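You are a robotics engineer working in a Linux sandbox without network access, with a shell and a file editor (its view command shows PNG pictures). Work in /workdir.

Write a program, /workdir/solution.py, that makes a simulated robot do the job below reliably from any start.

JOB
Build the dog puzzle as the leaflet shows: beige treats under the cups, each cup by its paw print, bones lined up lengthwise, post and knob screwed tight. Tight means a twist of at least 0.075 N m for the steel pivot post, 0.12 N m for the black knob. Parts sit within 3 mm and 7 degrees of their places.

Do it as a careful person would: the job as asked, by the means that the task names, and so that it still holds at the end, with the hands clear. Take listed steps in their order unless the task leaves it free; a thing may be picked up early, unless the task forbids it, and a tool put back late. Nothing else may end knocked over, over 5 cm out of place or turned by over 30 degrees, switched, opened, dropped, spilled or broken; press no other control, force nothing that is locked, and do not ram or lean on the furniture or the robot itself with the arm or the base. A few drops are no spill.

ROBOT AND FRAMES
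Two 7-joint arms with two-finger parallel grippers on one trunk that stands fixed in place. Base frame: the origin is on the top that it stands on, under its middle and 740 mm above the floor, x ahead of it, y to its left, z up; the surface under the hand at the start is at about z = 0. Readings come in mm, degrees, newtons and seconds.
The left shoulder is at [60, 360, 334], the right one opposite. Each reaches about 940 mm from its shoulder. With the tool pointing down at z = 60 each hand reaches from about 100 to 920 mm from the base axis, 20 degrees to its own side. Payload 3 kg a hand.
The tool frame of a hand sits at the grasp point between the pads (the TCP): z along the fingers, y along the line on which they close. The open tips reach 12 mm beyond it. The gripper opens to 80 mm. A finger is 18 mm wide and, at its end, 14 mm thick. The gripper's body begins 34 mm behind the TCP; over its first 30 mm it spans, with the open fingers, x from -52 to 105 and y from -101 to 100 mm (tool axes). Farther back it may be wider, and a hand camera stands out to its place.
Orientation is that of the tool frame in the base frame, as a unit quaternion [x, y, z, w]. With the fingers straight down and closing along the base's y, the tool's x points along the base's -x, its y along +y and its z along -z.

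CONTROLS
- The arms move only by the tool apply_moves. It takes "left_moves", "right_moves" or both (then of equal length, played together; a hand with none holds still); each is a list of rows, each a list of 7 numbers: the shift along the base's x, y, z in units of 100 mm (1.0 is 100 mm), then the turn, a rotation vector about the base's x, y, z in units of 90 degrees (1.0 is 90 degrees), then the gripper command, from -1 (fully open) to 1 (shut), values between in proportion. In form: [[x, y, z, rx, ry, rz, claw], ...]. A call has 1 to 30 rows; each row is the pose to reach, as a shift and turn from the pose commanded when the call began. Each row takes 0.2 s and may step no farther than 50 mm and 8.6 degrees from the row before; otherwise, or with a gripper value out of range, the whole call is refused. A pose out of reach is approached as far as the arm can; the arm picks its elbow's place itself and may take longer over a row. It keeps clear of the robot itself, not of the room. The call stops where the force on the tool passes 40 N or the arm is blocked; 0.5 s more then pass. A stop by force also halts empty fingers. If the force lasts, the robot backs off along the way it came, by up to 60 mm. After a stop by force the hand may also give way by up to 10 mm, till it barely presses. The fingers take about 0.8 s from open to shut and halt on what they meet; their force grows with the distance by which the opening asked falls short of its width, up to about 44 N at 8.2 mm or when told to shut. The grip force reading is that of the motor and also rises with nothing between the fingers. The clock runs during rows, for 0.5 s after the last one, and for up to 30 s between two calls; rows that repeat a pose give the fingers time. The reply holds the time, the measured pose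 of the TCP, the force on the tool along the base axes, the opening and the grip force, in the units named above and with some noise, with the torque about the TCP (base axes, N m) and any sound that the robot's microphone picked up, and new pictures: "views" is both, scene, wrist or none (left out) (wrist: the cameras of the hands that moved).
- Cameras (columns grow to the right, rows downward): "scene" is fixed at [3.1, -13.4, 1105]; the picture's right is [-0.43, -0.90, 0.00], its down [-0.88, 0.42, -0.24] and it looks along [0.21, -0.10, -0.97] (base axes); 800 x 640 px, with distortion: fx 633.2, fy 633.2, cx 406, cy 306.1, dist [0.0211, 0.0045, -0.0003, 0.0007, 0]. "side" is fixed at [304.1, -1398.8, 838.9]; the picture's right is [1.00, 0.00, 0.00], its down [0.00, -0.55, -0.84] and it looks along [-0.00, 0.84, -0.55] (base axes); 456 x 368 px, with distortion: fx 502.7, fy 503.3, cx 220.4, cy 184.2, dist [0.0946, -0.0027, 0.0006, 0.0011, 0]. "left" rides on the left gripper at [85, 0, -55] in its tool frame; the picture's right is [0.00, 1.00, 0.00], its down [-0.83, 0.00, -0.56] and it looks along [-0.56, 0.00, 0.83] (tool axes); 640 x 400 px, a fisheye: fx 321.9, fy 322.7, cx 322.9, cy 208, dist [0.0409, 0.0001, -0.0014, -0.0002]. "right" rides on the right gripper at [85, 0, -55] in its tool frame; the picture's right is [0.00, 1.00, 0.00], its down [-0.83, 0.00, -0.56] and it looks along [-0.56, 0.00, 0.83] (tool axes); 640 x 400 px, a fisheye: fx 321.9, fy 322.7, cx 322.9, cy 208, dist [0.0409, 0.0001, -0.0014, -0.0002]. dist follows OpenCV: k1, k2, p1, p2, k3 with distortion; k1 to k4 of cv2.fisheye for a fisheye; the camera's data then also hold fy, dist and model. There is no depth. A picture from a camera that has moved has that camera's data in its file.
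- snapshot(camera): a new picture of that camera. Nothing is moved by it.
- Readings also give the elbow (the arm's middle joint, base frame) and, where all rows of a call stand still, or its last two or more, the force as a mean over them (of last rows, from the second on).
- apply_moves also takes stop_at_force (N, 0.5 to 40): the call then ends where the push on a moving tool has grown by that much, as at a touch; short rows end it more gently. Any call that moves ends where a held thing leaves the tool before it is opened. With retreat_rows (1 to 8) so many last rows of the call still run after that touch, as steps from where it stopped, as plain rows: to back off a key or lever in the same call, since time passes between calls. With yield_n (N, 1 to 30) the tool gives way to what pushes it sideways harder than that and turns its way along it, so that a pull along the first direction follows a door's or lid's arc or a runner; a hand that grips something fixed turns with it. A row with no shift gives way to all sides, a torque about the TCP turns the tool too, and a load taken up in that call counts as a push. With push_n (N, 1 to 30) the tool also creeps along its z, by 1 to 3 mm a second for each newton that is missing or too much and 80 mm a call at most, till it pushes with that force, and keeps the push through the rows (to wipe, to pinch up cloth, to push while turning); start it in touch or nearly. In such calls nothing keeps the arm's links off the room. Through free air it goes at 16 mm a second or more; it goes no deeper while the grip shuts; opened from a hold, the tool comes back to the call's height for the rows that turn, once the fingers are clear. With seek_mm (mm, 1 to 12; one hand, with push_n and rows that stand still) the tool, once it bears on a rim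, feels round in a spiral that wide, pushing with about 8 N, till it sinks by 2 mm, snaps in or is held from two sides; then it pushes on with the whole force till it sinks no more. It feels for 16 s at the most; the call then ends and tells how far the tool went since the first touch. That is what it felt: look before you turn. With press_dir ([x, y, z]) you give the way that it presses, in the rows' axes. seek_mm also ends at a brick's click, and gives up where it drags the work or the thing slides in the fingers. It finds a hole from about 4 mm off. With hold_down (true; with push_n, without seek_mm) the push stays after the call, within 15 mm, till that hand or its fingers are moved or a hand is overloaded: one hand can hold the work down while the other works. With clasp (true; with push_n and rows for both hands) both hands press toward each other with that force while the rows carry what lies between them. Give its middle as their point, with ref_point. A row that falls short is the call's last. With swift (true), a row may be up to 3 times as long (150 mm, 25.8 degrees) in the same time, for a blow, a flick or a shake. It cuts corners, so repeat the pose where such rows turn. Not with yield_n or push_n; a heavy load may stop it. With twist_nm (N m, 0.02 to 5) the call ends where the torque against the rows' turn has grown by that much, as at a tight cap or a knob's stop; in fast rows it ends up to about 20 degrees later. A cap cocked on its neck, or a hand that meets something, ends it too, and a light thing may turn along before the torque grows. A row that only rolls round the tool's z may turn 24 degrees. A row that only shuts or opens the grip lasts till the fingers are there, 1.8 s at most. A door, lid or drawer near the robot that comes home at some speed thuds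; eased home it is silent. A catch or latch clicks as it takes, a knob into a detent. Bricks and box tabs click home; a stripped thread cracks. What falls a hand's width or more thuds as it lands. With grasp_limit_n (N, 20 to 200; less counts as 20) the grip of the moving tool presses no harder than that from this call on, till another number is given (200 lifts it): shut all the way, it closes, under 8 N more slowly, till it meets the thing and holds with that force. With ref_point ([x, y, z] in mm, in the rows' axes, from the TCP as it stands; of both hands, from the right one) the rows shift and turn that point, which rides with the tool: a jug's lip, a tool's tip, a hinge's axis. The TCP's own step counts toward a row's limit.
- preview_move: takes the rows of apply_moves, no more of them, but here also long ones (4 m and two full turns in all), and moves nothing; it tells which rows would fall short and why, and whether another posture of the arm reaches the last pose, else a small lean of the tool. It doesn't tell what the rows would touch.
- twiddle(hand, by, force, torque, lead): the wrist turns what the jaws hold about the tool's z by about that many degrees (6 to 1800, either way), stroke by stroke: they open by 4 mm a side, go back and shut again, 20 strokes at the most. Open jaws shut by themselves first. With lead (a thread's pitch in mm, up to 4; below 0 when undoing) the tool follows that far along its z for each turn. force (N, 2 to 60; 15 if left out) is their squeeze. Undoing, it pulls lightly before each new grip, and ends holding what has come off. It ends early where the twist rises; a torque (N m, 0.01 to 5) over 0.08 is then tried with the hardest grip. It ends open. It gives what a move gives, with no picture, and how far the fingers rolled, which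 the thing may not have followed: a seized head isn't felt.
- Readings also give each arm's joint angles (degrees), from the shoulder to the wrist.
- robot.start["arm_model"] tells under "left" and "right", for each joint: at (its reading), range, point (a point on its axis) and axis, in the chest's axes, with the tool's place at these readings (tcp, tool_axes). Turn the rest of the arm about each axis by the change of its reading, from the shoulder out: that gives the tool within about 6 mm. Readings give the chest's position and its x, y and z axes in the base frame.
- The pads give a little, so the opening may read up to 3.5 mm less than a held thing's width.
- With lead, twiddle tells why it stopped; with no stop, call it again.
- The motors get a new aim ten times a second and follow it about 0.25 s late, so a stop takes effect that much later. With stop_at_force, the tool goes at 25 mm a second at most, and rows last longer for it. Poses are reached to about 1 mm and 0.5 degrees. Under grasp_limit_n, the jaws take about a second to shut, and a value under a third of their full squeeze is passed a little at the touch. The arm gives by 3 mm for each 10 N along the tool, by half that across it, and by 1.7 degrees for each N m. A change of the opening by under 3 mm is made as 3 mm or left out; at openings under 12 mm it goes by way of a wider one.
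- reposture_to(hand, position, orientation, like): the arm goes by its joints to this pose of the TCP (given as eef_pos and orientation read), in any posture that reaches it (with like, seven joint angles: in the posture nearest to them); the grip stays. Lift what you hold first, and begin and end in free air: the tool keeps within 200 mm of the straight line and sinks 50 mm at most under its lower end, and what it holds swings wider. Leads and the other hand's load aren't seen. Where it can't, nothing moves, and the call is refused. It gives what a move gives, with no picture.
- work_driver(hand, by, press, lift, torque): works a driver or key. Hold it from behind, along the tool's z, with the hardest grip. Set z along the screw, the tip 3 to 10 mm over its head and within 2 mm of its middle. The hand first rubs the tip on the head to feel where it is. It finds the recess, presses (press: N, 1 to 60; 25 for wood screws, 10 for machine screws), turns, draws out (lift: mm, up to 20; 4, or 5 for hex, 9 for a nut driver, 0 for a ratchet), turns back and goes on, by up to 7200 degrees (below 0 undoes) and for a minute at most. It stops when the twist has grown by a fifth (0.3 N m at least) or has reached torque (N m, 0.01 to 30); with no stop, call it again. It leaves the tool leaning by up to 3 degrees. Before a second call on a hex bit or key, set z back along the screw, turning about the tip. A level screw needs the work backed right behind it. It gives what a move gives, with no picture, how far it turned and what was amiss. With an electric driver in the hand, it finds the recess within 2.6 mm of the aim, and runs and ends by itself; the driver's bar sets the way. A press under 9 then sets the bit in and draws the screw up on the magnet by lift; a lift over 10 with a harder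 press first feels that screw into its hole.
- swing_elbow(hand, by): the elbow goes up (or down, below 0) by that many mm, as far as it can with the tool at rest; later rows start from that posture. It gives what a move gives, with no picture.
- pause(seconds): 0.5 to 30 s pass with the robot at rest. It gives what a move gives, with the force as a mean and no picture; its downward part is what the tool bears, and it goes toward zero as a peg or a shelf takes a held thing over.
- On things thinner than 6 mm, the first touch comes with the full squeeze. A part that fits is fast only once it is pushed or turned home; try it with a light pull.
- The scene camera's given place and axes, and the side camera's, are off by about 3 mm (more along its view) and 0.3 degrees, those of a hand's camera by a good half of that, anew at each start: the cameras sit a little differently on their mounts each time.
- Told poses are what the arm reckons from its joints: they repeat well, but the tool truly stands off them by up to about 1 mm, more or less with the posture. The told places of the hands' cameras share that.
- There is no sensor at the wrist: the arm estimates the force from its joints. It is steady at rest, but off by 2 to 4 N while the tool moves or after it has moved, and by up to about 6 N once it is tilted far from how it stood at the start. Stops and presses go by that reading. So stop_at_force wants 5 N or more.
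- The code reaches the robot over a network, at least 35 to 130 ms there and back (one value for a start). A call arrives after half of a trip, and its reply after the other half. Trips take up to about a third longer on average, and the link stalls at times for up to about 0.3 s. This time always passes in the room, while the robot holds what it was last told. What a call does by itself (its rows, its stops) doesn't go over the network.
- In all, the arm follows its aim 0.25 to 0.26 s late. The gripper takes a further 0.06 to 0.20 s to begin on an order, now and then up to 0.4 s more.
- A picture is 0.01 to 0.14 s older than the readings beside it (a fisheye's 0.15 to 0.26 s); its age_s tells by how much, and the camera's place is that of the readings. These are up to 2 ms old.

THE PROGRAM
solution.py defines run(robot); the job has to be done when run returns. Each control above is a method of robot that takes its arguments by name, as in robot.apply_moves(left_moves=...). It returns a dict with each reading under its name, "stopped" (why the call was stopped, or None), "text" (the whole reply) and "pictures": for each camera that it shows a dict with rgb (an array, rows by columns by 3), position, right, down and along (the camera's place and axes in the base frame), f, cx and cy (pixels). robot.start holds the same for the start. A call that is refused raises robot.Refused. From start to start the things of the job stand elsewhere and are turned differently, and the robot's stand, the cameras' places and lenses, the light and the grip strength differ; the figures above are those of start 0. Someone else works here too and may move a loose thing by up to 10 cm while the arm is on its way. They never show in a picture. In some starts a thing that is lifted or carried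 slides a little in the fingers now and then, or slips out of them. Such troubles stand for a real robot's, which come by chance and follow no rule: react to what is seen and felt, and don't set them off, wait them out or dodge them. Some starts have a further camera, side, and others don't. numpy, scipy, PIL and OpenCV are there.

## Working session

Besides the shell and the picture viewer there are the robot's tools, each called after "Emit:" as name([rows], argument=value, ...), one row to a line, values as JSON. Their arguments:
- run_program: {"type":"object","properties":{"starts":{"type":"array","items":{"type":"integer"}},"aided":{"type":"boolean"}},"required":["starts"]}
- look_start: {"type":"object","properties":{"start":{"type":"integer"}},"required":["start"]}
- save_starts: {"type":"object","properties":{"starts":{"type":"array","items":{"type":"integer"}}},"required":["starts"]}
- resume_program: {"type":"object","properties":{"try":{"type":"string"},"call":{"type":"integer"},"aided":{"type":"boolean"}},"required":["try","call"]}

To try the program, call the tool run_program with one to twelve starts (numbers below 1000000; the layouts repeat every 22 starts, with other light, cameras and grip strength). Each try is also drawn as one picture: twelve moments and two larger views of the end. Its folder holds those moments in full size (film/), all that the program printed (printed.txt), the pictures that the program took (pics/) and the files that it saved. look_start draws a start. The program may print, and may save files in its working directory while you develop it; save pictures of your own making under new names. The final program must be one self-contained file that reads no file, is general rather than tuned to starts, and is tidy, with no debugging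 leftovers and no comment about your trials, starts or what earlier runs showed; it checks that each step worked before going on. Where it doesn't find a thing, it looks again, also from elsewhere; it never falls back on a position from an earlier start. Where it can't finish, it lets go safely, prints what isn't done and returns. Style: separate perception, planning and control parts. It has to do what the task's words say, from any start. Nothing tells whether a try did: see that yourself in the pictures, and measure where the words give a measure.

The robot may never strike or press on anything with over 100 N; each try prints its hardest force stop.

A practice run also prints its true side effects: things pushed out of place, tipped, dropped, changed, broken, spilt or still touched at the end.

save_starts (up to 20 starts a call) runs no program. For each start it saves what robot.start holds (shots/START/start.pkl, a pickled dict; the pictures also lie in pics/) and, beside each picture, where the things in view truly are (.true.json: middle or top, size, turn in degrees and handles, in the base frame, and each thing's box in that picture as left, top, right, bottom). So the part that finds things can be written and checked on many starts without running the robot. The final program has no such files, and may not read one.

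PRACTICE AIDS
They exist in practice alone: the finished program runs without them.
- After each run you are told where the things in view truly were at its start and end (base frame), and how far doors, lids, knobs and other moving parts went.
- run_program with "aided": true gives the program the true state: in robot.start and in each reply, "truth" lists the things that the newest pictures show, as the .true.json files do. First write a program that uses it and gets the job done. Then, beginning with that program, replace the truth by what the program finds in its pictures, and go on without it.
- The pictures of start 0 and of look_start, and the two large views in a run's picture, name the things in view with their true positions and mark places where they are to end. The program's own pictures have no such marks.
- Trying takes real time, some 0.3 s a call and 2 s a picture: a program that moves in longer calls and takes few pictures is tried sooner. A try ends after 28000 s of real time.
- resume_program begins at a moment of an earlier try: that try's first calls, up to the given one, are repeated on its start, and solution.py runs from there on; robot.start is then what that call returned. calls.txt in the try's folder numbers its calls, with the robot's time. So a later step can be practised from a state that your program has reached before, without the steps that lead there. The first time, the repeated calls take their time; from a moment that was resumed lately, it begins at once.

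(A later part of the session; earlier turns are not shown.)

```bash
cd /workdir && cat src/c_kin.py src/e_control.py; cat dev/harness.py; cat mk.sh
```

```text
# =============================================================================
# Planning
# =============================================================================


def tool_poses(places, yaws, pitches):
    """Tool poses, in bulk.  At pitch 0 the fingers point down; above 0 the hand leans to its camera's side."""
    places = np.atleast_2d(places)
    angles = np.stack(np.broadcast_arrays(yaws, 180 - np.asarray(pitches), places[:, 0])[:2], 1)
    poses = np.tile(np.eye(4), (len(angles), 1, 1))
    poses[:, :3, :3] = Rotation.from_euler("ZY", angles, degrees=True).as_matrix()
    poses[:, :3, 3] = places
    return poses


def tool_pose(place, yaw=0.0, pitch=0.0):
    return tool_poses(place, yaw, pitch)[0]


def heading(tools):
    return np.degrees(np.arctan2(-tools[..., 0, 1], tools[..., 1, 1]))


def pitch_of(tool):
    return np.degrees(np.arctan2(-tool[2, 0], -tool[2, 2]))


def tip_drop(pitch):
    """How far the finger tips reach below the TCP."""
    return 12 * np.cos(np.radians(pitch)) + 9 * abs(np.sin(np.radians(pitch)))


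def back_drop(pitch):
    """How far the box on the hand's back reaches below the TCP."""
    return -49 * np.cos(np.radians(pitch)) - 52 * np.sin(np.radians(pitch))


def hand_boxes(opening):
    """The hand as boxes in tool axes, each (low, high); y counts to both sides.  The first two are the fingers."""
    half = opening / 2
    return np.array([[(-10, half, -10), (10, half + 14, 12)],
                     [(-11, half, -38), (11, half + 27, -10)],
                     [(-23, -70, -105), (23, 70, -37)],         # the body
                     [(-19, -102, -105), (19, 102, -37)],
                     [(-52, -21, -110), (-20, 21, -49)],        # the box on its back
                     [(65, -22, -90), (105, 22, -43)],          # the camera
                     [(20, -12, -110), (70, 12, -80)],          # its bracket
                     [(-48, -48, -200), (48, 48, -105)]], float)


def corners(box):
    return lattice(*box.T)


def box_gaps(points, boxes):
    """How far points in tool axes lie outside each of these boxes of the hand; below 0 inside."""
    boxes, points = boxes.astype(np.float32), points.astype(np.float32)
    points[:, 1] = abs(points[:, 1])
    beyond = abs(points[:, None] - boxes.mean(1)) - (boxes[:, 1] - boxes[:, 0]) / 2
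    return length(np.maximum(beyond, 0)) + np.minimum(beyond.max(-1), 0)


def stand_balls(shoulders):
    """The camera pole, which leans back, and the arms' bases as balls: their middles and radii."""
    pole = [(-0.2 * max(z - 60, 0), 0, z, 52 if z < 50 else 26) for z in range(10, 900, 30)]
    bracket = [(x, 0, 90, 24) for x in (-45, 20, 45)]
    bases = [(x, y, z, 72 if z < 150 else 60) for x, y, _ in shoulders for z in range(30, 280, 40)]
    balls = np.array(pole + bracket + bases, float)
    return balls[:, :3], balls[:, 3]


OVERHANG = 102.0        # the radius of an arm's base above its foot
BASE_PLATE = np.array([(x, side * y, z) for side in (1, -1) for x, y, z in (
    (45, 60, 15), (10, 99, 0), (10, 99, 15), (-130, 82, 0), (-130, 82, 15), (-155, 45, 0), (-130, 45, 110), (0, 50, 140))])
POLE_BRACKET = lattice(np.linspace(-70, 71, 9), np.linspace(-26, 26, 4), (75, 90, 105))


def robot_stand(shoulders):
    """Points round the robot's fixed parts, with the margin that the robot itself keeps from its arms' bases."""
    solids = [lifted(circle(52), z) for z in (0, 22, 45)]
    solids += [lifted(circle(28, 16, (-0.2 * (z - 60), 0)), z) for z in range(60, 500, 20)]
    solids.append(POLE_BRACKET)
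    for x, y, _ in shoulders:
        solids += [lifted(circle(np.interp(z, (25, 40, 145, 170), (94, OVERHANG, OVERHANG, 80)), 72, (x, y)), z) for z in range(0, 280, 10)]
        solids.append(lattice(np.arange(-154, -20, 14.5), (-104, 104), (0, 20, 40, 60)) + (x, y, 0))
    return np.vstack(solids)


ELBOW_UP = (0, 10, 0, 120, 0, 50, 0)
CRAMPED = np.array([(0, 31, 35, 120, -17, 50, 0), (0, 52, 70, 120, -35, 50, 0),         # the elbow swung aside
                    (0, 75, 67, 162, -90, 110, 0),                                      # and folded
                    (0, 25, 20, 158, 140, -10, 0), (0, 25, -20, 158, 140, -10, 0)])     # the wrist turned over
BRANCHES = np.vstack([ELBOW_UP, CRAMPED, CRAMPED * (1, 1, -1, 1, -1, 1, 1)])


class Kinematics:
    """One arm's joints, from the robot's own model.  All methods take many postures at once."""

    UPPER_ARM, LOWER_ARM = slice(0, 8), slice(8, 22)     # among the balls

    def __init__(self, start, side):
        model = start["arm_model"][side]
        chest = frame(start["chest position"])
        chest[:3, :3] = np.array(start["chest axes"]).T
        self.at = np.array(model["at"], float)
        self.low, self.high = np.array(model["range"], float).T
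        self.points = carry(chest, model["point"])
        self.axes = unit(np.array(model["axis"]) @ chest[:3, :3].T)
        self.tool = frame(start[side + "_eef_pos"], Rotation.from_quat(start[side + "_orientation"]).as_rotvec(degrees=True))
        self.shoulder = self.points[0]
        self.cross = np.cross(np.eye(3)[None], self.axes[:, None])

    def chain(self, joints):
        """The tool's poses, and the points and axes of the joints."""
        angles = np.radians(joints - self.at)[..., None, None]
        turns = np.eye(3) + np.sin(angles) * self.cross + (1 - np.cos(angles)) * (self.cross @ self.cross)
        turn, shift = np.tile(np.eye(3), (len(joints), 1, 1)), np.zeros((len(joints), 3))
        points, axes = np.zeros((2, len(joints), 7, 3))
        for k in range(7):
            points[:, k], axes[:, k] = turn @ self.points[k] + shift, turn @ self.axes[k]
            turn = turn @ turns[:, k]
            shift = points[:, k] - turn @ self.points[k]
        links = np.tile(np.eye(4), (len(joints), 1, 1))
        links[:, :3, :3], links[:, :3, 3] = turn, shift
        return links @ self.tool, points, axes

    def errors(self, joints, goals):
        """What the tool lacks of its goals (in m and rad), and how the joints act on that."""
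        tools, points, axes = self.chain(joints)
        turn = Rotation.from_matrix(goals[:, :3, :3] @ tools[:, :3, :3].transpose(0, 2, 1)).as_rotvec()
        slopes = np.concatenate([np.cross(axes, origin(tools)[:, None] - points) / 1000, axes], 2)
        return np.c_[(origin(goals) - origin(tools)) / 1000, turn], slopes.transpose(0, 2, 1)

    def solve(self, goals, like=ELBOW_UP):
        """The postures that reach these poses with the elbow and the wrist lying as in the given ones."""
        def bearing(points):
            return np.degrees(np.arctan2(*(points - self.shoulder)[:, 1::-1].T))

        joints = np.zeros((len(goals), 7)) + like
        wrists = origin(goals) - 200 * goals[:, :3, 2]
        joints[:, 0] = wrapped(bearing(wrists) - bearing(self.chain(joints)[1][:, 6])) * self.axes[0, 2]
        tools, _, axes = self.chain(joints)
        joints[:, 6] += wrapped(heading(goals) - heading(tools)) * np.sign(axes[:, 6, 2])
        joints = self.follow(joints, goals, 16, held=[2])
        middle = (self.low[6] + self.high[6]) / 2
        joints[:, 6] = middle + wrapped(joints[:, 6] - middle)
        return joints

    def follow(self, joints, goals, rounds=8, held=()):
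        """The postures that reach the goals from these with the least motion, as the robot's rows do."""
        for _ in range(rounds):
            error, slopes = self.errors(joints, goals)
            slopes[:, :, held] = 0
            back = slopes.transpose(0, 2, 1)
            step = np.degrees(back @ np.linalg.solve(slopes @ back + 1e-5 * np.eye(6), error[..., None]))[..., 0]
            joints = joints + step / np.maximum(abs(step).max(1, keepdims=True) / 25, 1)
        return joints

    def leeway(self, joints, goals):
        """Degrees to the nearest joint limit or singular posture; -inf where the posture misses its goal."""
        low = np.maximum(self.low, [-180, -180, -180, 34, -180, -180, -360])      # the elbow is straight at 27
        high = self.high - abs(joints[..., 2:3]) / 12 * np.eye(7)[3]              # swung aside, it folds less far
        room = np.minimum(np.minimum(joints - low, high - joints).min(-1), length(joints[..., [1, 5]]) / 1.5)
        return np.where(length(self.errors(joints, goals)[0]) < 2e-3, room, -np.inf)

    def balls(self, joints):
        """The middles of balls that enclose the arm and its hand, for each posture, and the balls' radii."""
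        tools, points, axes = self.chain(np.atleast_2d(joints))
        shoulder, upper, elbow, wrist, flange = (points[:, k] for k in (0, 2, 3, 4, 6))
        across, along, tcp = tools[:, :3, 1], tools[:, :3, 2], origin(tools)
        bulge = -np.sign(self.shoulder[1]) * axes[:, 5]
        forearm = wrist - 380 * axes[:, 4] * np.sign(((wrist - elbow) * axes[:, 4]).sum(1, keepdims=True))
        links = [(shoulder - 75 * axes[:, 1], shoulder + 75 * axes[:, 1], 3, 59),
                 (shoulder + (upper - shoulder) / 4, upper, 5, 62),
                 (elbow - 56 * axes[:, 3], elbow + 56 * axes[:, 3], 3, 60),
                 (forearm, wrist, 6, 62),
                 (0.6 * wrist + 0.4 * forearm + 60 * bulge, wrist + 80 * bulge, 3, 50),
                 (flange - 140 * along, flange - 20 * along, 3, 56),
                 (tcp - 70 * along - 68 * across, tcp - 70 * along + 68 * across, 4, 40),
                 (tcp - 64 * along + 85 * tools[:, :3, 0], tcp - 20 * along, 2, 36)]
        middles = np.concatenate([np.linspace(a, b, count, axis=1) for a, b, count, _ in links], 1)
        return middles, np.concatenate([[radius] * count for _, _, count, radius in links])
# =============================================================================
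# Control
# =============================================================================


class Setback(Exception):
    """A step didn't work; it may be tried again."""


class Declined(Setback):
    """The robot refused a call; nothing has moved."""


class Dropped(Setback):
    """The part left the fingers."""


class Displaced(Setback):
    """The puzzle isn't where it was."""


def slipped(stopped):
    return "left the tool" in (stopped or "")


class Body:
    """The robot as a whole: its last readings, its two arms, and the calls that move them."""

    def __init__(self, robot):
        self.robot, self.readings = robot, robot.start
        self.arms = [Arm(self, side) for side in ("left", "right")]

    def call(self, control, **arguments):
        try:
            self.readings = getattr(self.robot, control)(**arguments)
        except self.robot.Refused as refusal:
            raise Declined(f"{control} was refused: {refusal}") from refusal
        return self.readings

    def play(self, ways, look=False, **guards):
        """Run the arms through these poses, a row to each.  Returns why that was stopped, or None."""
        count = max(map(len, ways.values()))
        ways = {arm: way + way[-1:] * (count - len(way) + 2 * look) for arm, way in ways.items()}
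        while True:
            size = min(arm.rows_in_reach(way) for arm, way in ways.items())
            final = size == len(next(iter(ways.values())))
            moves = {arm.side + "_moves": arm.rows(way[:size]) for arm, way in ways.items()}
            stopped = self.call("apply_moves", **moves, **guards, views="wrist" if look and final else "none")["stopped"]
            short = [arm for arm, way in ways.items() if not arm.arrived(way[size - 1], stopped or "push_n" in guards)]
            if slipped(stopped):
                raise Dropped("the part slipped out of the fingers")
            if short and not stopped and "push_n" not in guards:
                stopped = "the arm fell short"
            if stopped or final:
                return stopped
            ways = {arm: way[size:] for arm, way in ways.items()}

    def view(self, picture, mount=NO_MOUNT_ERROR, cast=None, riding=None):
        """A picture as a view, with the robot itself ruled out."""
        view = View(picture, mount, cast)
        view.cover_balls(*stand_balls([arm.kinematics.shoulder for arm in self.arms]))
        view.cover(POLE_BRACKET)
        for arm in self.arms:
            view.cover(BASE_PLATE + arm.kinematics.shoulder * (1, 1, 0))
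            (middles,), radii = arm.kinematics.balls(arm.joints)
            links = Kinematics.UPPER_ARM if arm is riding else slice(None)
            view.cover_balls(middles[links], radii[links])
            boxes = hand_boxes(arm.width)
            slices = [np.array([(-23, y, -50), (23, y + 34, -36)]) for y in np.arange(-102, 102, 34)]
            boxes = [*boxes[:2], *(boxes[:2] * (1, -1, 1)), *(slices if arm is riding else boxes[2:])]
            for box in boxes:
                view.cover(carry(arm.pose, corners(box)))
        return view


class Arm:
    """One arm with its hand and its camera."""

    def __init__(self, body, side):
        self.body, self.side = body, side
        self.kinematics = Kinematics(body.readings, side)
        self.parked_posture = self.kinematics.solve(PARKED[side][None])[0]
        self.aim = self.pose
        self.opening = FULL_OPENING
        self.mount, self.cast = NO_MOUNT_ERROR, None

    def reading(self, name):
        return self.body.readings[f"{self.side}_{name}"]

    @property
    def pose(self):
        return frame(self.reading("eef_pos"), Rotation.from_quat(self.reading("orientation")).as_rotvec(degrees=True))

    @property
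    def joints(self):
        return np.array(self.reading("joint angles"), float)

    @property
    def width(self):
        return self.reading("gripper_width")

    @property
    def parked(self):
        return length(origin(self.aim) - origin(PARKED[self.side])) < 30

    def rows(self, way):
        claw = 1 - 2 * self.opening / FULL_OPENING
        return [np.r_[shift / 100, turn / 90, claw].tolist() for shift, turn in (motion(self.aim, pose) for pose in way)]

    def rows_in_reach(self, way):
        """How many of these poses fit into one call."""
        turns = [length(motion(self.aim, pose)[1]) for pose in way[:30]]
        return next((k for k, turn in enumerate(turns) if turn > 165), len(turns))

    def arrived(self, aim, interrupted):
        """Keep track of the commanded pose, which the rows count from, and tell whether the tool got there."""
        there = max(map(length, motion(aim, self.pose))) < 4
        self.aim = between(aim, self.pose, 0.4) if there and not interrupted else self.pose
        return there

    def way(self, poses, step=45.0):
        """The rows for a path, which rests for one row at each sharp corner."""
        way, before = [], self.aim
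        for pose, after in zip(poses, [*poses[1:], poses[-1]]):
            way += stepped(before, [pose], step, 8.0)
            come, go = origin(pose) - origin(before), origin(after) - origin(pose)
            if min(length(come), length(go)) > 3 and unit(come) @ unit(go) < 0.5:
                way.append(pose)
            before = pose
        return way

    def go(self, *poses, step=45.0, look=False):
        """Move through free air; with look, return the view from there."""
        stopped = self.body.play({self: self.way(poses, step)}, look)
        if stopped:
            raise Setback(f"the {self.side} arm was stopped: {stopped}")
        return self.last_view() if look else None

    def feel(self, *poses, step=2.5, force=6.0, look=False):
        """Move slowly and stop at a touch.  Returns whether the tool was held up."""
        return bool(self.body.play({self: self.way(poses, step)}, look, stop_at_force=force))

    def seek(self, reach, force):
        """Press down and feel round for a hole.  Returns whether one was found."""
        return bool(self.body.play({self: [self.aim] * 3}, push_n=force, seek_mm=reach, press_dir=[0, 0, -1]))

    def set_fingers(self, opening, force=None):
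        self.opening = opening
        self.body.play({self: [self.aim] * 2}, **({"grasp_limit_n": force} if force else {}))

    def last_view(self):
        view = self.body.view(self.body.readings["pictures"][self.side], self.mount, self.cast, self)
        self.cast = view.cast = view.find_cast() if self.cast is None else self.cast
        return view

    def look(self):
        self.body.play({self: [self.aim]}, look=True)
        return self.last_view()

    def leeway_at(self, pose):
        """The room left to the joints if the tool went straight to this pose."""
        return self.kinematics.leeway(self.kinematics.follow(self.joints[None], pose[None]), pose[None])[0]

    def can_reach(self, *poses):
        """Whether the robot's own preview finds the way through these poses in reach."""
        return "fall short" not in self.body.robot.preview_move(**{self.side + "_moves": self.rows(poses)})["text"]

    def swing(self, route, goal):
        """Move by the joints through these postures; the last one stands for the goal."""
        legs = [leg for start, end in zip([self.joints, *route], route) for leg in gentle_legs(self.kinematics, start, end)]
        for posture, pose in zip(legs, [*self.kinematics.chain(np.array(legs))[0][:-1], goal]):
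            try:
                stopped = self.body.call("reposture_to", hand=self.side, position=origin(pose).tolist(), like=posture.tolist(),
                                         orientation=Rotation.from_matrix(pose[:3, :3]).as_quat().tolist())["stopped"]
            except Declined:
                self.steer(posture, pose)
                continue
            if not self.arrived(pose, stopped) or stopped:
                raise (Dropped if slipped(stopped) else Setback)(f"the {self.side} arm was stopped: {stopped}")

    def steer(self, posture, goal):
        """Lead the tool by rows along the track of a move of the joints, if the elbow will then go the same way."""
        track = [*self.kinematics.chain(np.linspace(self.joints, posture, 7)[1:-1])[0], goal]
        joints = self.joints[None]
        for tool in track:
            joints = self.kinematics.follow(joints, tool[None])
        note("steer", posture - self.joints, joints[0] - posture)
        if abs(joints - posture).max() > 12 or not self.can_reach(*track):
            raise Declined(f"the {self.side} arm can't take that posture")
        self.go(*track, step=25)
        note("steered", self.joints - posture)

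    def twiddle(self, by, torque):
        """Screw what is between the fingers downward.  Returns whether it came tight, and how far the fingers turned."""
        reply = self.body.call("twiddle", hand=self.side, by=by, force=20, torque=torque, lead=THREAD_PITCH)
        self.aim, self.opening = self.pose, self.width
        return "rose to the torque" in (reply["stopped"] or "") + reply["text"], reply["fingers rolled"]




# ---------------- dev harness (not part of the final program) ----------------
import pickle as _pickle, time as _time, traceback as _tb
_LOG = []; _REC = []; _STATE = {'n': 0, 't': 0}
def _fmt(v):
    if isinstance(v, (np.ndarray, list, tuple)):
        try: return '[' + ' '.join(f'{float(x):.1f}' for x in np.ravel(v)) + ']'
        except Exception: return str(v)
    if isinstance(v, (float, np.floating)): return f'{v:.2f}'
    return str(v)
def note(*a):
    _LOG.append(f"#{_STATE['n']} t{_STATE['t']:.0f} " + ' '.join(_fmt(v) for v in a))
class _Rec:
    def __init__(s, r): s._r = r; s.start = r.start; s.Refused = r.Refused; _REC.append(('start', None, s._slim(r.start)))
    def _slim(s, rep):
        d = dict(rep); d['pictures'] = {c: {k: v for k, v in p.items() if k != 'rgb'} for c, p in (rep.get('pictures') or {}).items()}
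        return d
    def __getattr__(s, name):
        f = getattr(s._r, name)
        def g(**kw):
            _STATE['n'] += 1
            try: rep = f(**kw)
            except s.Refused as e:
                _REC.append((name, kw, str(e))); note('REFUSED', name, str(e)[:200]); raise
            _STATE['t'] = rep.get('time_s', _STATE['t']); _REC.append((name, kw, s._slim(rep)))
            if name == 'preview_move' and 'every row' not in rep['text']: note('   pv:', rep['text'][:230])
            if name == 'apply_moves' and rep.get('stopped') and 'stop_at_force' not in kw: note('   stopped:', rep['stopped'])
            if 'left the tool' in str(rep.get('stopped')):
                side = kw.get('hand') or ('left' if 'left_moves' in kw else 'right')
                note('SLIP', name, side, rep[side + '_eef_pos'], 'from', [r for _, _, r in _REC[:-1] if isinstance(r, dict) and 'time_s' in r and side + '_eef_pos' in r][-1][side + '_eef_pos'], 'w', rep[side + '_gripper_width'])
            for t in rep.get('truth') or []:
                key = (t['name'], tuple(np.round(np.array(t['centre']) / 10)))
                if t.get('tilt', 0) > 12 and key not in _TILTED and t['centre'][2] < 70: _TILTED.add(key); note('TILTED', t['name'], t['centre'], t['tilt'], t['yaw'])
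            return rep
        return g
_TILTED = set()
_KINDS = [*LOOSE_KINDS, POST, BOARD, *(k for ks in TOPPLED.values() for k in ks)]
_CHECK = []
def _plain(v):
    if isinstance(v, Part): return ('PART', {k: _plain(x) for k, x in vars(v).items()})
    if isinstance(v, Kind): return ('KIND', _KINDS.index(v))
    if isinstance(v, set): return ('SET', [_plain(x) for x in v])
    if isinstance(v, list): return [_plain(x) for x in v]
    return v.copy() if isinstance(v, np.ndarray) else v
def _rich(v):
    if isinstance(v, tuple) and len(v) == 2 and isinstance(v[0], str):
        if v[0] == 'SET': return {_rich(x) for x in v[1]}
        if v[0] == 'KIND' and isinstance(v[1], str): return next(k for k in _KINDS if k.name == v[1])
        return _KINDS[v[1]] if v[0] == 'KIND' else Part(**{k: _rich(x) for k, x in v[1].items()})
    return [_rich(x) for x in v] if isinstance(v, list) else v
def _restore(b, c):
    b.world = World(np.eye(4), np.array([(-FAR, -900), (770, c['world'].get('left_edge', 0))]), None); vars(b.world).update({k: _rich(v) for k, v in c['world'].items()}); b.cups = _rich(c['cups']); b.planner = Planner(b.world, b.arms)
    for a, d in zip(b.arms, c['arms']): vars(a).update(d)
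_fit = Builder.fit; _STATE['step'] = 0; _STATE['from'] = 0; _STATE['to'] = 99
def _fit_saved(self, seat):
    k = _STATE['step']; _STATE['step'] += 1
    if not _STATE['from'] <= k <= _STATE['to']: return
    _CHECK.append(dict(step=k, call=_STATE['n'], world={a: _plain(v) for a, v in vars(self.world).items()}, cups=_plain(list(self.cups)),
                       arms=[{a: getattr(arm, a) for a in ('aim', 'opening', 'mount', 'cast')} for arm in self.arms], start=_STATE['start']))
    note('STEP', k, seat.kind.name)
    try: return _fit(self, seat)
    except Setback as e:
        if seat.kind.shape not in (TREAT, CUP) or self.load: raise
        note('FAILED', e)
Builder.fit = _fit_saved
def _run(robot):
    _STATE['start'] = _REC[0][2]
    if RESUME:
        c = [c for c in _pickle.load(open(f'/workdir/runs/{RESUME[0]}/check.pkl', 'rb')) if c['step'] == RESUME[1]][0]
        now = robot.start; robot.start = _STATE['start'] = c['start']; _STATE['from'] = RESUME[1]; _STATE['to'] = (RESUME + (99,))[2]
        _REC[0] = ('start', None, dict(c['start'], pictures=_REC[0][2]['pictures'])); _REC.extend([('skipped', None, {})] * c['call']); _STATE['n'] = c['call']
        def survey(self, attempt):
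            self.body.readings = now; _restore(self, c)
            for a in self.arms: note('calib', a.side, a.mount)
        Builder.survey = survey
    _run0(robot)
_run0 = run
def run(robot):
    t0 = _time.time(); c0 = _time.process_time()
    import builtins
    def _print(*a): note('PRINT', *a); builtins.print(*a)
    globals()['print'] = _print
    try: _run(_Rec(robot))
    except Exception:
        note('CRASH', _tb.format_exc()); builtins.print('CRASH', _tb.format_exc()[-400:])
    note('END real', _time.time() - t0, 'cpu', _time.process_time() - c0)
    open('log.txt', 'w').write('\n'.join(_LOG) + '\n'); _pickle.dump(_REC, open('rec.pkl', 'wb')); _pickle.dump(_CHECK, open('check.pkl', 'wb'))

#!/bin/sh
# ./mk.sh [TRY STEP [LAST_STEP]]  (resume from a checkpoint)
cd /workdir && cat src/a_parts.py src/b_see.py src/c_kin.py src/d_plan.py src/e_control.py src/f_job.py > tmp/core.py && cat tmp/core.py dev/harness.py > solution.py
if [ -n "$1" ]; then echo "RESUME = ('$1', $2, ${3:-99})" >> solution.py; grep "STEP $2 " runs/$1/log.txt; else echo "RESUME = None" >> solution.py; fi
python3 -c "import solution" && wc -l tmp/core.py
```

Emit:
run_program(starts=[214,187,183,268,276,273,264,265], aided=true)

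```text
start 214: the program ran to its end; ended at 949 s after 376 calls; force stops 0; side effects: none; picture: runs/045_start214/film.png
truly, at the start (base frame, mm): puzzle board middle [264.0, -210.0, 15.0], turned 73.0 degrees; beige dog treat middle [173.0, 53.0, 8.0], turned 105.0 degrees; red hiding cup middle [294.0, 252.0, 26.0], turned 28.0 degrees; beige dog treat middle [140.0, 101.0, 8.0], turned 69.0 degrees; blue hiding cup middle [87.0, 175.0, 26.0], turned 76.0 degrees; beige dog treat middle [231.0, 4.0, 8.0], turned 82.0 degrees; yellow hiding cup middle [454.0, -152.0, 26.0], turned 105.0 degrees; beige dog treat middle [250.0, 94.0, 8.0], turned -45.0 degrees; green hiding cup middle [416.0, 285.0, 26.0], turned 81.0 degrees; orange treat bone middle [122.0, -500.0, 11.0], turned -118.0 degrees; brown dog treat middle [321.0, 15.0, 8.0], turned -96.0 degrees; brown dog treat middle [344.0, 81.0, 8.0], turned -111.0 degrees; teal treat bone middle [281.0, -491.0, 11.0], turned -100.0 degrees; brown dog treat middle [473.0, 30.0, 8.0], turned -113.0 degrees; brown dog treat middle [462.0, 110.0, 8.0], turned 137.0 degrees; white cover bone middle [386.0, -560.0, 8.0], turned -88.0 degrees
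truly, at the end (base frame, mm): puzzle board middle [264.0, -209.0, 15.0], turned 73.0 degrees; red hiding cup middle [268.0, -339.0, 49.0], turned 86.0 degrees; blue hiding cup middle [188.0, -314.0, 49.0], turned 164.0 degrees; beige dog treat middle [268.0, -339.0, 22.0], turned 111.0 degrees; yellow hiding cup middle [339.0, -105.0, 49.0], turned 118.0 degrees; beige dog treat middle [340.0, -105.0, 22.0], turned -79.0 degrees; green hiding cup middle [259.0, -81.0, 49.0], turned 5.0 degrees; orange treat bone middle [265.0, -209.0, 56.0], turned 73.0 degrees; brown dog treat middle [250.0, -257.0, 56.0], turned -113.0 degrees; brown dog treat middle [279.0, -162.0, 57.0], turned -174.0 degrees; teal treat bone middle [264.0, -209.0, 77.0], turned 73.0 degrees; brown dog treat middle [248.0, -260.0, 77.0], turned -146.0 degrees; brown dog treat middle [278.0, -161.0, 78.0], turned 136.0 degrees; white cover bone middle [264.0, -209.0, 95.0], turned 73.0 degrees; grey spacer middle [264.0, -208.0, 38.0], turned 123.0 degrees; brass collar middle [264.0, -210.0, 110.0], turned -4.0 degrees

start 187: the program ran to its end; ended at 974 s after 383 calls; force stops 0; side effects: none; picture: runs/045_start187/film.png
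truly, at the start (base frame, mm): puzzle board middle [298.0, -208.0, 15.0], turned -91.0 degrees; beige dog treat middle [131.0, -45.0, 8.0], turned 70.0 degrees; red hiding cup middle [331.0, 187.0, 26.0], turned 28.0 degrees; beige dog treat middle [43.0, 71.0, 8.0], turned 13.0 degrees; blue hiding cup middle [222.0, 123.0, 26.0], turned 39.0 degrees; beige dog treat middle [169.0, 9.0, 8.0], turned -104.0 degrees; yellow hiding cup middle [438.0, -132.0, 26.0], turned -46.0 degrees; beige dog treat middle [222.0, 7.0, 8.0], turned -148.0 degrees; green hiding cup middle [519.0, 124.0, 26.0], turned -27.0 degrees; orange treat bone middle [189.0, -471.0, 11.0], turned 33.0 degrees; brown dog treat middle [432.0, -61.0, 8.0], turned -31.0 degrees; brown dog treat middle [475.0, 38.0, 8.0], turned 127.0 degrees; teal treat bone middle [314.0, -533.0, 11.0], turned -95.0 degrees; brown dog treat middle [327.0, 52.0, 8.0], turned -77.0 degrees; brown dog treat middle [366.0, 108.0, 8.0], turned -92.0 degrees; white cover bone middle [441.0, -531.0, 8.0], turned -77.0 degrees
truly, at the end (base frame, mm): puzzle board middle [296.0, -208.0, 15.0], turned -90.0 degrees; beige dog treat middle [254.0, -330.0, 22.0], turned 100.0 degrees; red hiding cup middle [255.0, -86.0, 49.0], turned 54.0 degrees; blue hiding cup middle [337.0, -86.0, 49.0], turned 29.0 degrees; beige dog treat middle [337.0, -86.0, 22.0], turned -56.0 degrees; yellow hiding cup middle [254.0, -330.0, 49.0], turned -122.0 degrees; beige dog treat middle [254.0, -86.0, 22.0], turned -132.0 degrees; green hiding cup middle [338.0, -330.0, 49.0], turned -117.0 degrees; orange treat bone middle [296.0, -208.0, 56.0], turned -90.0 degrees; brown dog treat middle [296.0, -157.0, 56.0], turned -72.0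 degrees; brown dog treat middle [297.0, -156.0, 77.0], turned 127.0 degrees; teal treat bone middle [296.0, -208.0, 77.0], turned 89.0 degrees; brown dog treat middle [296.0, -259.0, 57.0], turned -18.0 degrees; brown dog treat middle [295.0, -258.0, 78.0], turned -122.0 degrees; white cover bone middle [296.0, -207.0, 95.0], turned -90.0 degrees; grey spacer middle [296.0, -208.0, 38.0], turned -149.0 degrees

start 183: the program ran to its end; ended at 895 s after 363 calls; force stops 0; side effects: none; picture: runs/045_start183/film.png
truly, at the start (base frame, mm): puzzle board middle [286.0, -121.0, 15.0], turned -83.0 degrees; beige dog treat middle [206.0, 158.0, 8.0], turned 178.0 degrees; red hiding cup middle [319.0, 326.0, 26.0], turned -21.0 degrees; beige dog treat middle [250.0, 235.0, 8.0], turned -174.0 degrees; blue hiding cup middle [148.0, 216.0, 26.0], turned 173.0 degrees; beige dog treat middle [291.0, 84.0, 8.0], turned -115.0 degrees; yellow hiding cup middle [440.0, -27.0, 26.0], turned -77.0 degrees; beige dog treat middle [431.0, 74.0, 8.0], turned -73.0 degrees; green hiding cup middle [528.0, 230.0, 26.0], turned -138.0 degrees; orange treat bone middle [181.0, -475.0, 11.0], turned 162.0 degrees; brown dog treat middle [241.0, 111.0, 8.0], turned -89.0 degrees; brown dog treat middle [344.0, 96.0, 8.0], turned -101.0 degrees; teal treat bone middle [340.0, -443.0, 11.0], turned -100.0 degrees; brown dog treat middle [496.0, 132.0, 8.0], turned 174.0 degrees; brown dog treat middle [300.0, 205.0, 8.0], turned -55.0 degrees; white cover bone middle [435.0, -436.0, 8.0], turned 85.0 degrees
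truly, at the end (base frame, mm): puzzle board middle [285.0, -120.0, 15.0], turned -83.0 degrees; beige dog treat middle [258.0, -246.0, 22.0], turned -145.0 degrees; red hiding cup middle [229.0, -3.0, 49.0], turned 45.0 degrees; beige dog treat middle [342.0, -236.0, 22.0], turned -151.0 degrees; blue hiding cup middle [312.0, 7.0, 49.0], turned 165.0 degrees; beige dog treat middle [227.0, -3.0, 22.0], turned -107.0 degrees; yellow hiding cup middle [258.0, -246.0, 49.0], turned -86.0 degrees; beige dog treat middle [312.0, 8.0, 22.0], turned -51.0 degrees; green hiding cup middle [341.0, -236.0, 49.0], turned -146.0 degrees; orange treat bone middle [285.0, -120.0, 56.0], turned -83.0 degrees; brown dog treat middle [291.0, -171.0, 57.0], turned -158.0 degrees; brown dog treat middle [279.0, -70.0, 56.0], turned 145.0 degrees; teal treat bone middle [285.0, -121.0, 76.0], turned 97.0 degrees; brown dog treat middle [292.0, -170.0, 78.0], turned -179.0 degrees; brown dog treat middle [279.0, -70.0, 77.0], turned -48.0 degrees; white cover bone middle [286.0, -120.0, 94.0], turned 97.0 degrees

start 268: the program ran to its end; ended at 1023 s after 406 calls; force stops 0; side effects: none; picture: runs/045_start268/film.png
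truly, at the start (base frame, mm): puzzle board middle [257.0, 181.0, 15.0], turned 89.0 degrees; beige dog treat middle [188.0, 377.0, 8.0], turned 138.0 degrees; red hiding cup middle [318.0, 570.0, 26.0], turned -77.0 degrees; beige dog treat middle [149.0, 477.0, 8.0], turned -141.0 degrees; blue hiding cup middle [132.0, 587.0, 26.0], turned 16.0 degrees; beige dog treat middle [241.0, 419.0, 8.0], turned -47.0 degrees; yellow hiding cup middle [425.0, 359.0, 26.0], turned -111.0 degrees; beige dog treat middle [283.0, 481.0, 8.0], turned -108.0 degrees; green hiding cup middle [532.0, 568.0, 26.0], turned 165.0 degrees; orange treat bone middle [210.0, -105.0, 11.0], turned 80.0 degrees; brown dog treat middle [357.0, 391.0, 8.0], turned -80.0 degrees; brown dog treat middle [356.0, 439.0, 8.0], turned 144.0 degrees; teal treat bone middle [305.0, -137.0, 11.0], turned -98.0 degrees; brown dog treat middle [516.0, 343.0, 8.0], turned 75.0 degrees; brown dog treat middle [452.0, 542.0, 8.0], turned -93.0 degrees; white cover bone middle [434.0, -200.0, 8.0], turned -31.0 degrees
truly, at the end (base frame, mm): puzzle board middle [257.0, 181.0, 15.0], turned 89.0 degrees; beige dog treat middle [217.0, 304.0, 22.0], turned 64.0 degrees; red hiding cup middle [297.0, 59.0, 49.0], turned 102.0 degrees; beige dog treat middle [300.0, 302.0, 22.0], turned -136.0 degrees; blue hiding cup middle [213.0, 59.0, 49.0], turned -90.0 degrees; beige dog treat middle [213.0, 60.0, 22.0], turned 31.0 degrees; yellow hiding cup middle [300.0, 302.0, 49.0], turned -67.0 degrees; beige dog treat middle [297.0, 58.0, 22.0], turned -124.0 degrees; green hiding cup middle [216.0, 303.0, 49.0], turned -166.0 degrees; orange treat bone middle [257.0, 180.0, 56.0], turned 89.0 degrees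; brown dog treat middle [256.0, 129.0, 56.0], turned -52.0 degrees; brown dog treat middle [258.0, 232.0, 57.0], turned -23.0 degrees; teal treat bone middle [257.0, 180.0, 77.0], turned -91.0 degrees; brown dog treat middle [257.0, 129.0, 77.0], turned 134.0 degrees; brown dog treat middle [258.0, 231.0, 78.0], turned -169.0 degrees; white cover bone middle [257.0, 181.0, 95.0], turned 89.0 degrees

start 276: the program ran to its end; ended at 985 s after 385 calls; force stops 0; side effects: none; picture: runs/045_start276/film.png
truly, at the start (base frame, mm): puzzle board middle [305.0, 190.0, 15.0], turned -90.0 degrees; beige dog treat middle [177.0, 327.0, 8.0], turned -55.0 degrees; red hiding cup middle [348.0, 604.0, 26.0], turned 112.0 degrees; beige dog treat middle [195.0, 508.0, 8.0], turned -141.0 degrees; blue hiding cup middle [231.0, 593.0, 26.0], turned 146.0 degrees; beige dog treat middle [283.0, 460.0, 8.0], turned -82.0 degrees; yellow hiding cup middle [472.0, 282.0, 26.0], turned -12.0 degrees; beige dog treat middle [224.0, 425.0, 8.0], turned -110.0 degrees; green hiding cup middle [473.0, 597.0, 26.0], turned -95.0 degrees; orange treat bone middle [157.0, -70.0, 11.0], turned -21.0 degrees; brown dog treat middle [416.0, 398.0, 8.0], turned 157.0 degrees; brown dog treat middle [344.0, 521.0, 8.0], turned 135.0 degrees; teal treat bone middle [288.0, -92.0, 11.0], turned -90.0 degrees; brown dog treat middle [581.0, 287.0, 8.0], turned 101.0 degrees; brown dog treat middle [473.0, 397.0, 8.0], turned -77.0 degrees; white cover bone middle [455.0, -165.0, 8.0], turned 81.0 degrees
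truly, at the end (base frame, mm): puzzle board middle [305.0, 190.0, 15.0], turned -90.0 degrees; beige dog treat middle [347.0, 68.0, 22.0], turned -69.0 degrees; red hiding cup middle [264.0, 312.0, 49.0], turned 126.0 degrees; beige dog treat middle [347.0, 313.0, 22.0], turned -125.0 degrees; blue hiding cup middle [347.0, 312.0, 49.0], turned 101.0 degrees; beige dog treat middle [263.0, 313.0, 22.0], turned 54.0 degrees; yellow hiding cup middle [264.0, 69.0, 49.0], turned -12.0 degrees; beige dog treat middle [263.0, 69.0, 22.0], turned -49.0 degrees; green hiding cup middle [347.0, 69.0, 49.0], turned -110.0 degrees; orange treat bone middle [305.0, 190.0, 56.0], turned -89.0 degrees; brown dog treat middle [305.0, 241.0, 56.0], turned -172.0 degrees; brown dog treat middle [306.0, 139.0, 78.0], turned 45.0 degrees; teal treat bone middle [306.0, 190.0, 76.0], turned -90.0 degrees; brown dog treat middle [306.0, 139.0, 57.0], turned -166.0 degrees; white cover bone middle [306.0, 190.0, 94.0], turned 90.0 degrees; grey spacer middle [305.0, 190.0, 38.0], turned 164.0 degrees
the right arm was stopped: stopped (right hand): the held thing left the tool; the commanded pose is now the measured one
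the part slipped out of the fingers

start 273: the program ran to its end; ended at 945 s after 379 calls; force stops 0; side effects: none; picture: runs/045_start273/film.png
truly, at the start (base frame, mm): puzzle board middle [284.0, 186.0, 15.0], turned 96.0 degrees; beige dog treat middle [165.0, 387.0, 8.0], turned -107.0 degrees; red hiding cup middle [351.0, 670.0, 26.0], turned 18.0 degrees; beige dog treat middle [314.0, 522.0, 8.0], turned 87.0 degrees; blue hiding cup middle [211.0, 555.0, 26.0], turned -111.0 degrees; beige dog treat middle [272.0, 395.0, 8.0], turned 32.0 degrees; yellow hiding cup middle [463.0, 346.0, 26.0], turned 100.0 degrees; beige dog treat middle [239.0, 448.0, 8.0], turned -70.0 degrees; green hiding cup middle [595.0, 529.0, 26.0], turned -156.0 degrees; orange treat bone middle [122.0, -106.0, 11.0], turned -98.0 degrees; brown dog treat middle [381.0, 392.0, 8.0], turned -105.0 degrees; brown dog treat middle [438.0, 451.0, 8.0], turned 166.0 degrees; teal treat bone middle [322.0, -114.0, 11.0], turned -111.0 degrees; brown dog treat middle [501.0, 463.0, 8.0], turned -94.0 degrees; brown dog treat middle [324.0, 441.0, 8.0], turned 28.0 degrees; white cover bone middle [431.0, -178.0, 8.0], turned -79.0 degrees
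truly, at the end (base frame, mm): puzzle board middle [284.0, 186.0, 15.0], turned 96.0 degrees; beige dog treat middle [230.0, 304.0, 22.0], turned -84.0 degrees; red hiding cup middle [338.0, 69.0, 49.0], turned -111.0 degrees; beige dog treat middle [339.0, 70.0, 22.0], turned -87.0 degrees; blue hiding cup middle [255.0, 60.0, 49.0], turned -119.0 degrees; beige dog treat middle [255.0, 61.0, 22.0], turned -67.0 degrees; yellow hiding cup middle [314.0, 312.0, 49.0], turned -166.0 degrees; beige dog treat middle [315.0, 312.0, 22.0], turned -50.0 degrees; green hiding cup middle [230.0, 303.0, 49.0], turned -120.0 degrees; orange treat bone middle [284.0, 186.0, 56.0], turned -84.0 degrees; brown dog treat middle [290.0, 135.0, 57.0], turned -84.0 degrees; brown dog treat middle [291.0, 135.0, 78.0], turned 111.0 degrees; teal treat bone middle [285.0, 186.0, 77.0], turned -84.0 degrees; brown dog treat middle [279.0, 237.0, 77.0], turned -43.0 degrees; brown dog treat middle [279.0, 237.0, 56.0], turned -115.0 degrees; white cover bone middle [285.0, 186.0, 95.0], turned -84.0 degrees

start 264: the program ran to its end; ended at 952 s after 383 calls; force stops 0; side effects: none; picture: runs/045_start264/film.png
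truly, at the start (base frame, mm): puzzle board middle [318.0, -225.0, 15.0], turned -89.0 degrees; beige dog treat middle [156.0, -66.0, 8.0], turned 114.0 degrees; red hiding cup middle [368.0, 162.0, 26.0], turned 21.0 degrees; beige dog treat middle [112.0, 7.0, 8.0], turned -60.0 degrees; blue hiding cup middle [220.0, 182.0, 26.0], turned -44.0 degrees; beige dog treat middle [353.0, -1.0, 8.0], turned -104.0 degrees; yellow hiding cup middle [507.0, -106.0, 26.0], turned 54.0 degrees; beige dog treat middle [346.0, 66.0, 8.0], turned -170.0 degrees; green hiding cup middle [637.0, 49.0, 26.0], turned -67.0 degrees; orange treat bone middle [112.0, -528.0, 11.0], turned 80.0 degrees; brown dog treat middle [240.0, -15.0, 8.0], turned 23.0 degrees; brown dog treat middle [261.0, 65.0, 8.0], turned -113.0 degrees; teal treat bone middle [301.0, -509.0, 11.0], turned -54.0 degrees; brown dog treat middle [522.0, -11.0, 8.0], turned -147.0 degrees; brown dog treat middle [572.0, -52.0, 8.0], turned -173.0 degrees; white cover bone middle [414.0, -480.0, 8.0], turned -90.0 degrees
truly, at the end (base frame, mm): puzzle board middle [318.0, -224.0, 15.0], turned -89.0 degrees; beige dog treat middle [272.0, -102.0, 22.0], turned 146.0 degrees; red hiding cup middle [274.0, -103.0, 49.0], turned 8.0 degrees; beige dog treat middle [279.0, -347.0, 22.0], turned -29.0 degrees; blue hiding cup middle [356.0, -101.0, 49.0], turned -103.0 degrees; beige dog treat middle [357.0, -102.0, 22.0], turned -102.0 degrees; yellow hiding cup middle [278.0, -348.0, 49.0], turned 55.0 degrees; beige dog treat middle [363.0, -346.0, 22.0], turned 103.0 degrees; green hiding cup middle [362.0, -346.0, 49.0], turned -141.0 degrees; orange treat bone middle [317.0, -224.0, 56.0], turned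 -88.0 degrees; brown dog treat middle [316.0, -173.0, 57.0], turned -95.0 degrees; brown dog treat middle [317.0, -174.0, 78.0], turned 172.0 degrees; teal treat bone middle [318.0, -225.0, 77.0], turned 91.0 degrees; brown dog treat middle [319.0, -273.0, 56.0], turned -101.0 degrees; white cover bone middle [318.0, -224.0, 95.0], turned 92.0 degrees; grey spacer middle [318.0, -225.0, 38.0], turned -93.0 degrees
the green cup isn't between the fingers

start 265: the program ran to its end; ended at 937 s after 373 calls; force stops 0; side effects: none; picture: runs/045_start265/film.png
truly, at the start (base frame, mm): puzzle board middle [279.0, -220.0, 15.0], turned -95.0 degrees; beige dog treat middle [160.0, 55.0, 8.0], turned 12.0 degrees; red hiding cup middle [317.0, 238.0, 26.0], turned -97.0 degrees; beige dog treat middle [166.0, 4.0, 8.0], turned 159.0 degrees; blue hiding cup middle [125.0, 117.0, 26.0], turned -77.0 degrees; beige dog treat middle [264.0, -12.0, 8.0], turned -146.0 degrees; yellow hiding cup middle [479.0, -77.0, 26.0], turned -14.0 degrees; beige dog treat middle [255.0, 98.0, 8.0], turned -68.0 degrees; green hiding cup middle [626.0, 59.0, 26.0], turned 128.0 degrees; orange treat bone middle [150.0, -521.0, 11.0], turned 31.0 degrees; brown dog treat middle [358.0, 42.0, 8.0], turned -84.0 degrees; brown dog treat middle [377.0, 143.0, 8.0], turned 88.0 degrees; teal treat bone middle [338.0, -493.0, 11.0], turned -98.0 degrees; brown dog treat middle [470.0, 5.0, 8.0], turned -148.0 degrees; brown dog treat middle [500.0, 74.0, 8.0], turned 145.0 degrees; white cover bone middle [448.0, -507.0, 8.0], turned -68.0 degrees
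truly, at the end (base frame, mm): puzzle board middle [279.0, -218.0, 15.0], turned -95.0 degrees; red hiding cup middle [249.0, -93.0, 49.0], turned -177.0 degrees; blue hiding cup middle [333.0, -101.0, 49.0], turned -158.0 degrees; beige dog treat middle [249.0, -93.0, 22.0], turned -150.0 degrees; yellow hiding cup middle [227.0, -337.0, 49.0], turned -94.0 degrees; green hiding cup middle [310.0, -344.0, 49.0], turned 123.0 degrees; orange treat bone middle [279.0, -218.0, 56.0], turned -95.0 degrees; brown dog treat middle [284.0, -168.0, 56.0], turned -135.0 degrees; brown dog treat middle [274.0, -269.0, 78.0], turned 80.0 degrees; teal treat bone middle [279.0, -218.0, 76.0], turned 84.0 degrees; brown dog treat middle [274.0, -269.0, 57.0], turned -79.0 degrees; brown dog treat middle [284.0, -167.0, 77.0], turned 139.0 degrees; white cover bone middle [279.0, -218.0, 94.0], turned -95.0 degrees; grey spacer middle [280.0, -219.0, 38.0], turned -33.0 degrees; brass collar middle [280.0, -218.0, 109.0], turned 23.0 degrees; steel pivot post middle [279.0, -218.0, 73.0], turned -79.0 degrees
```

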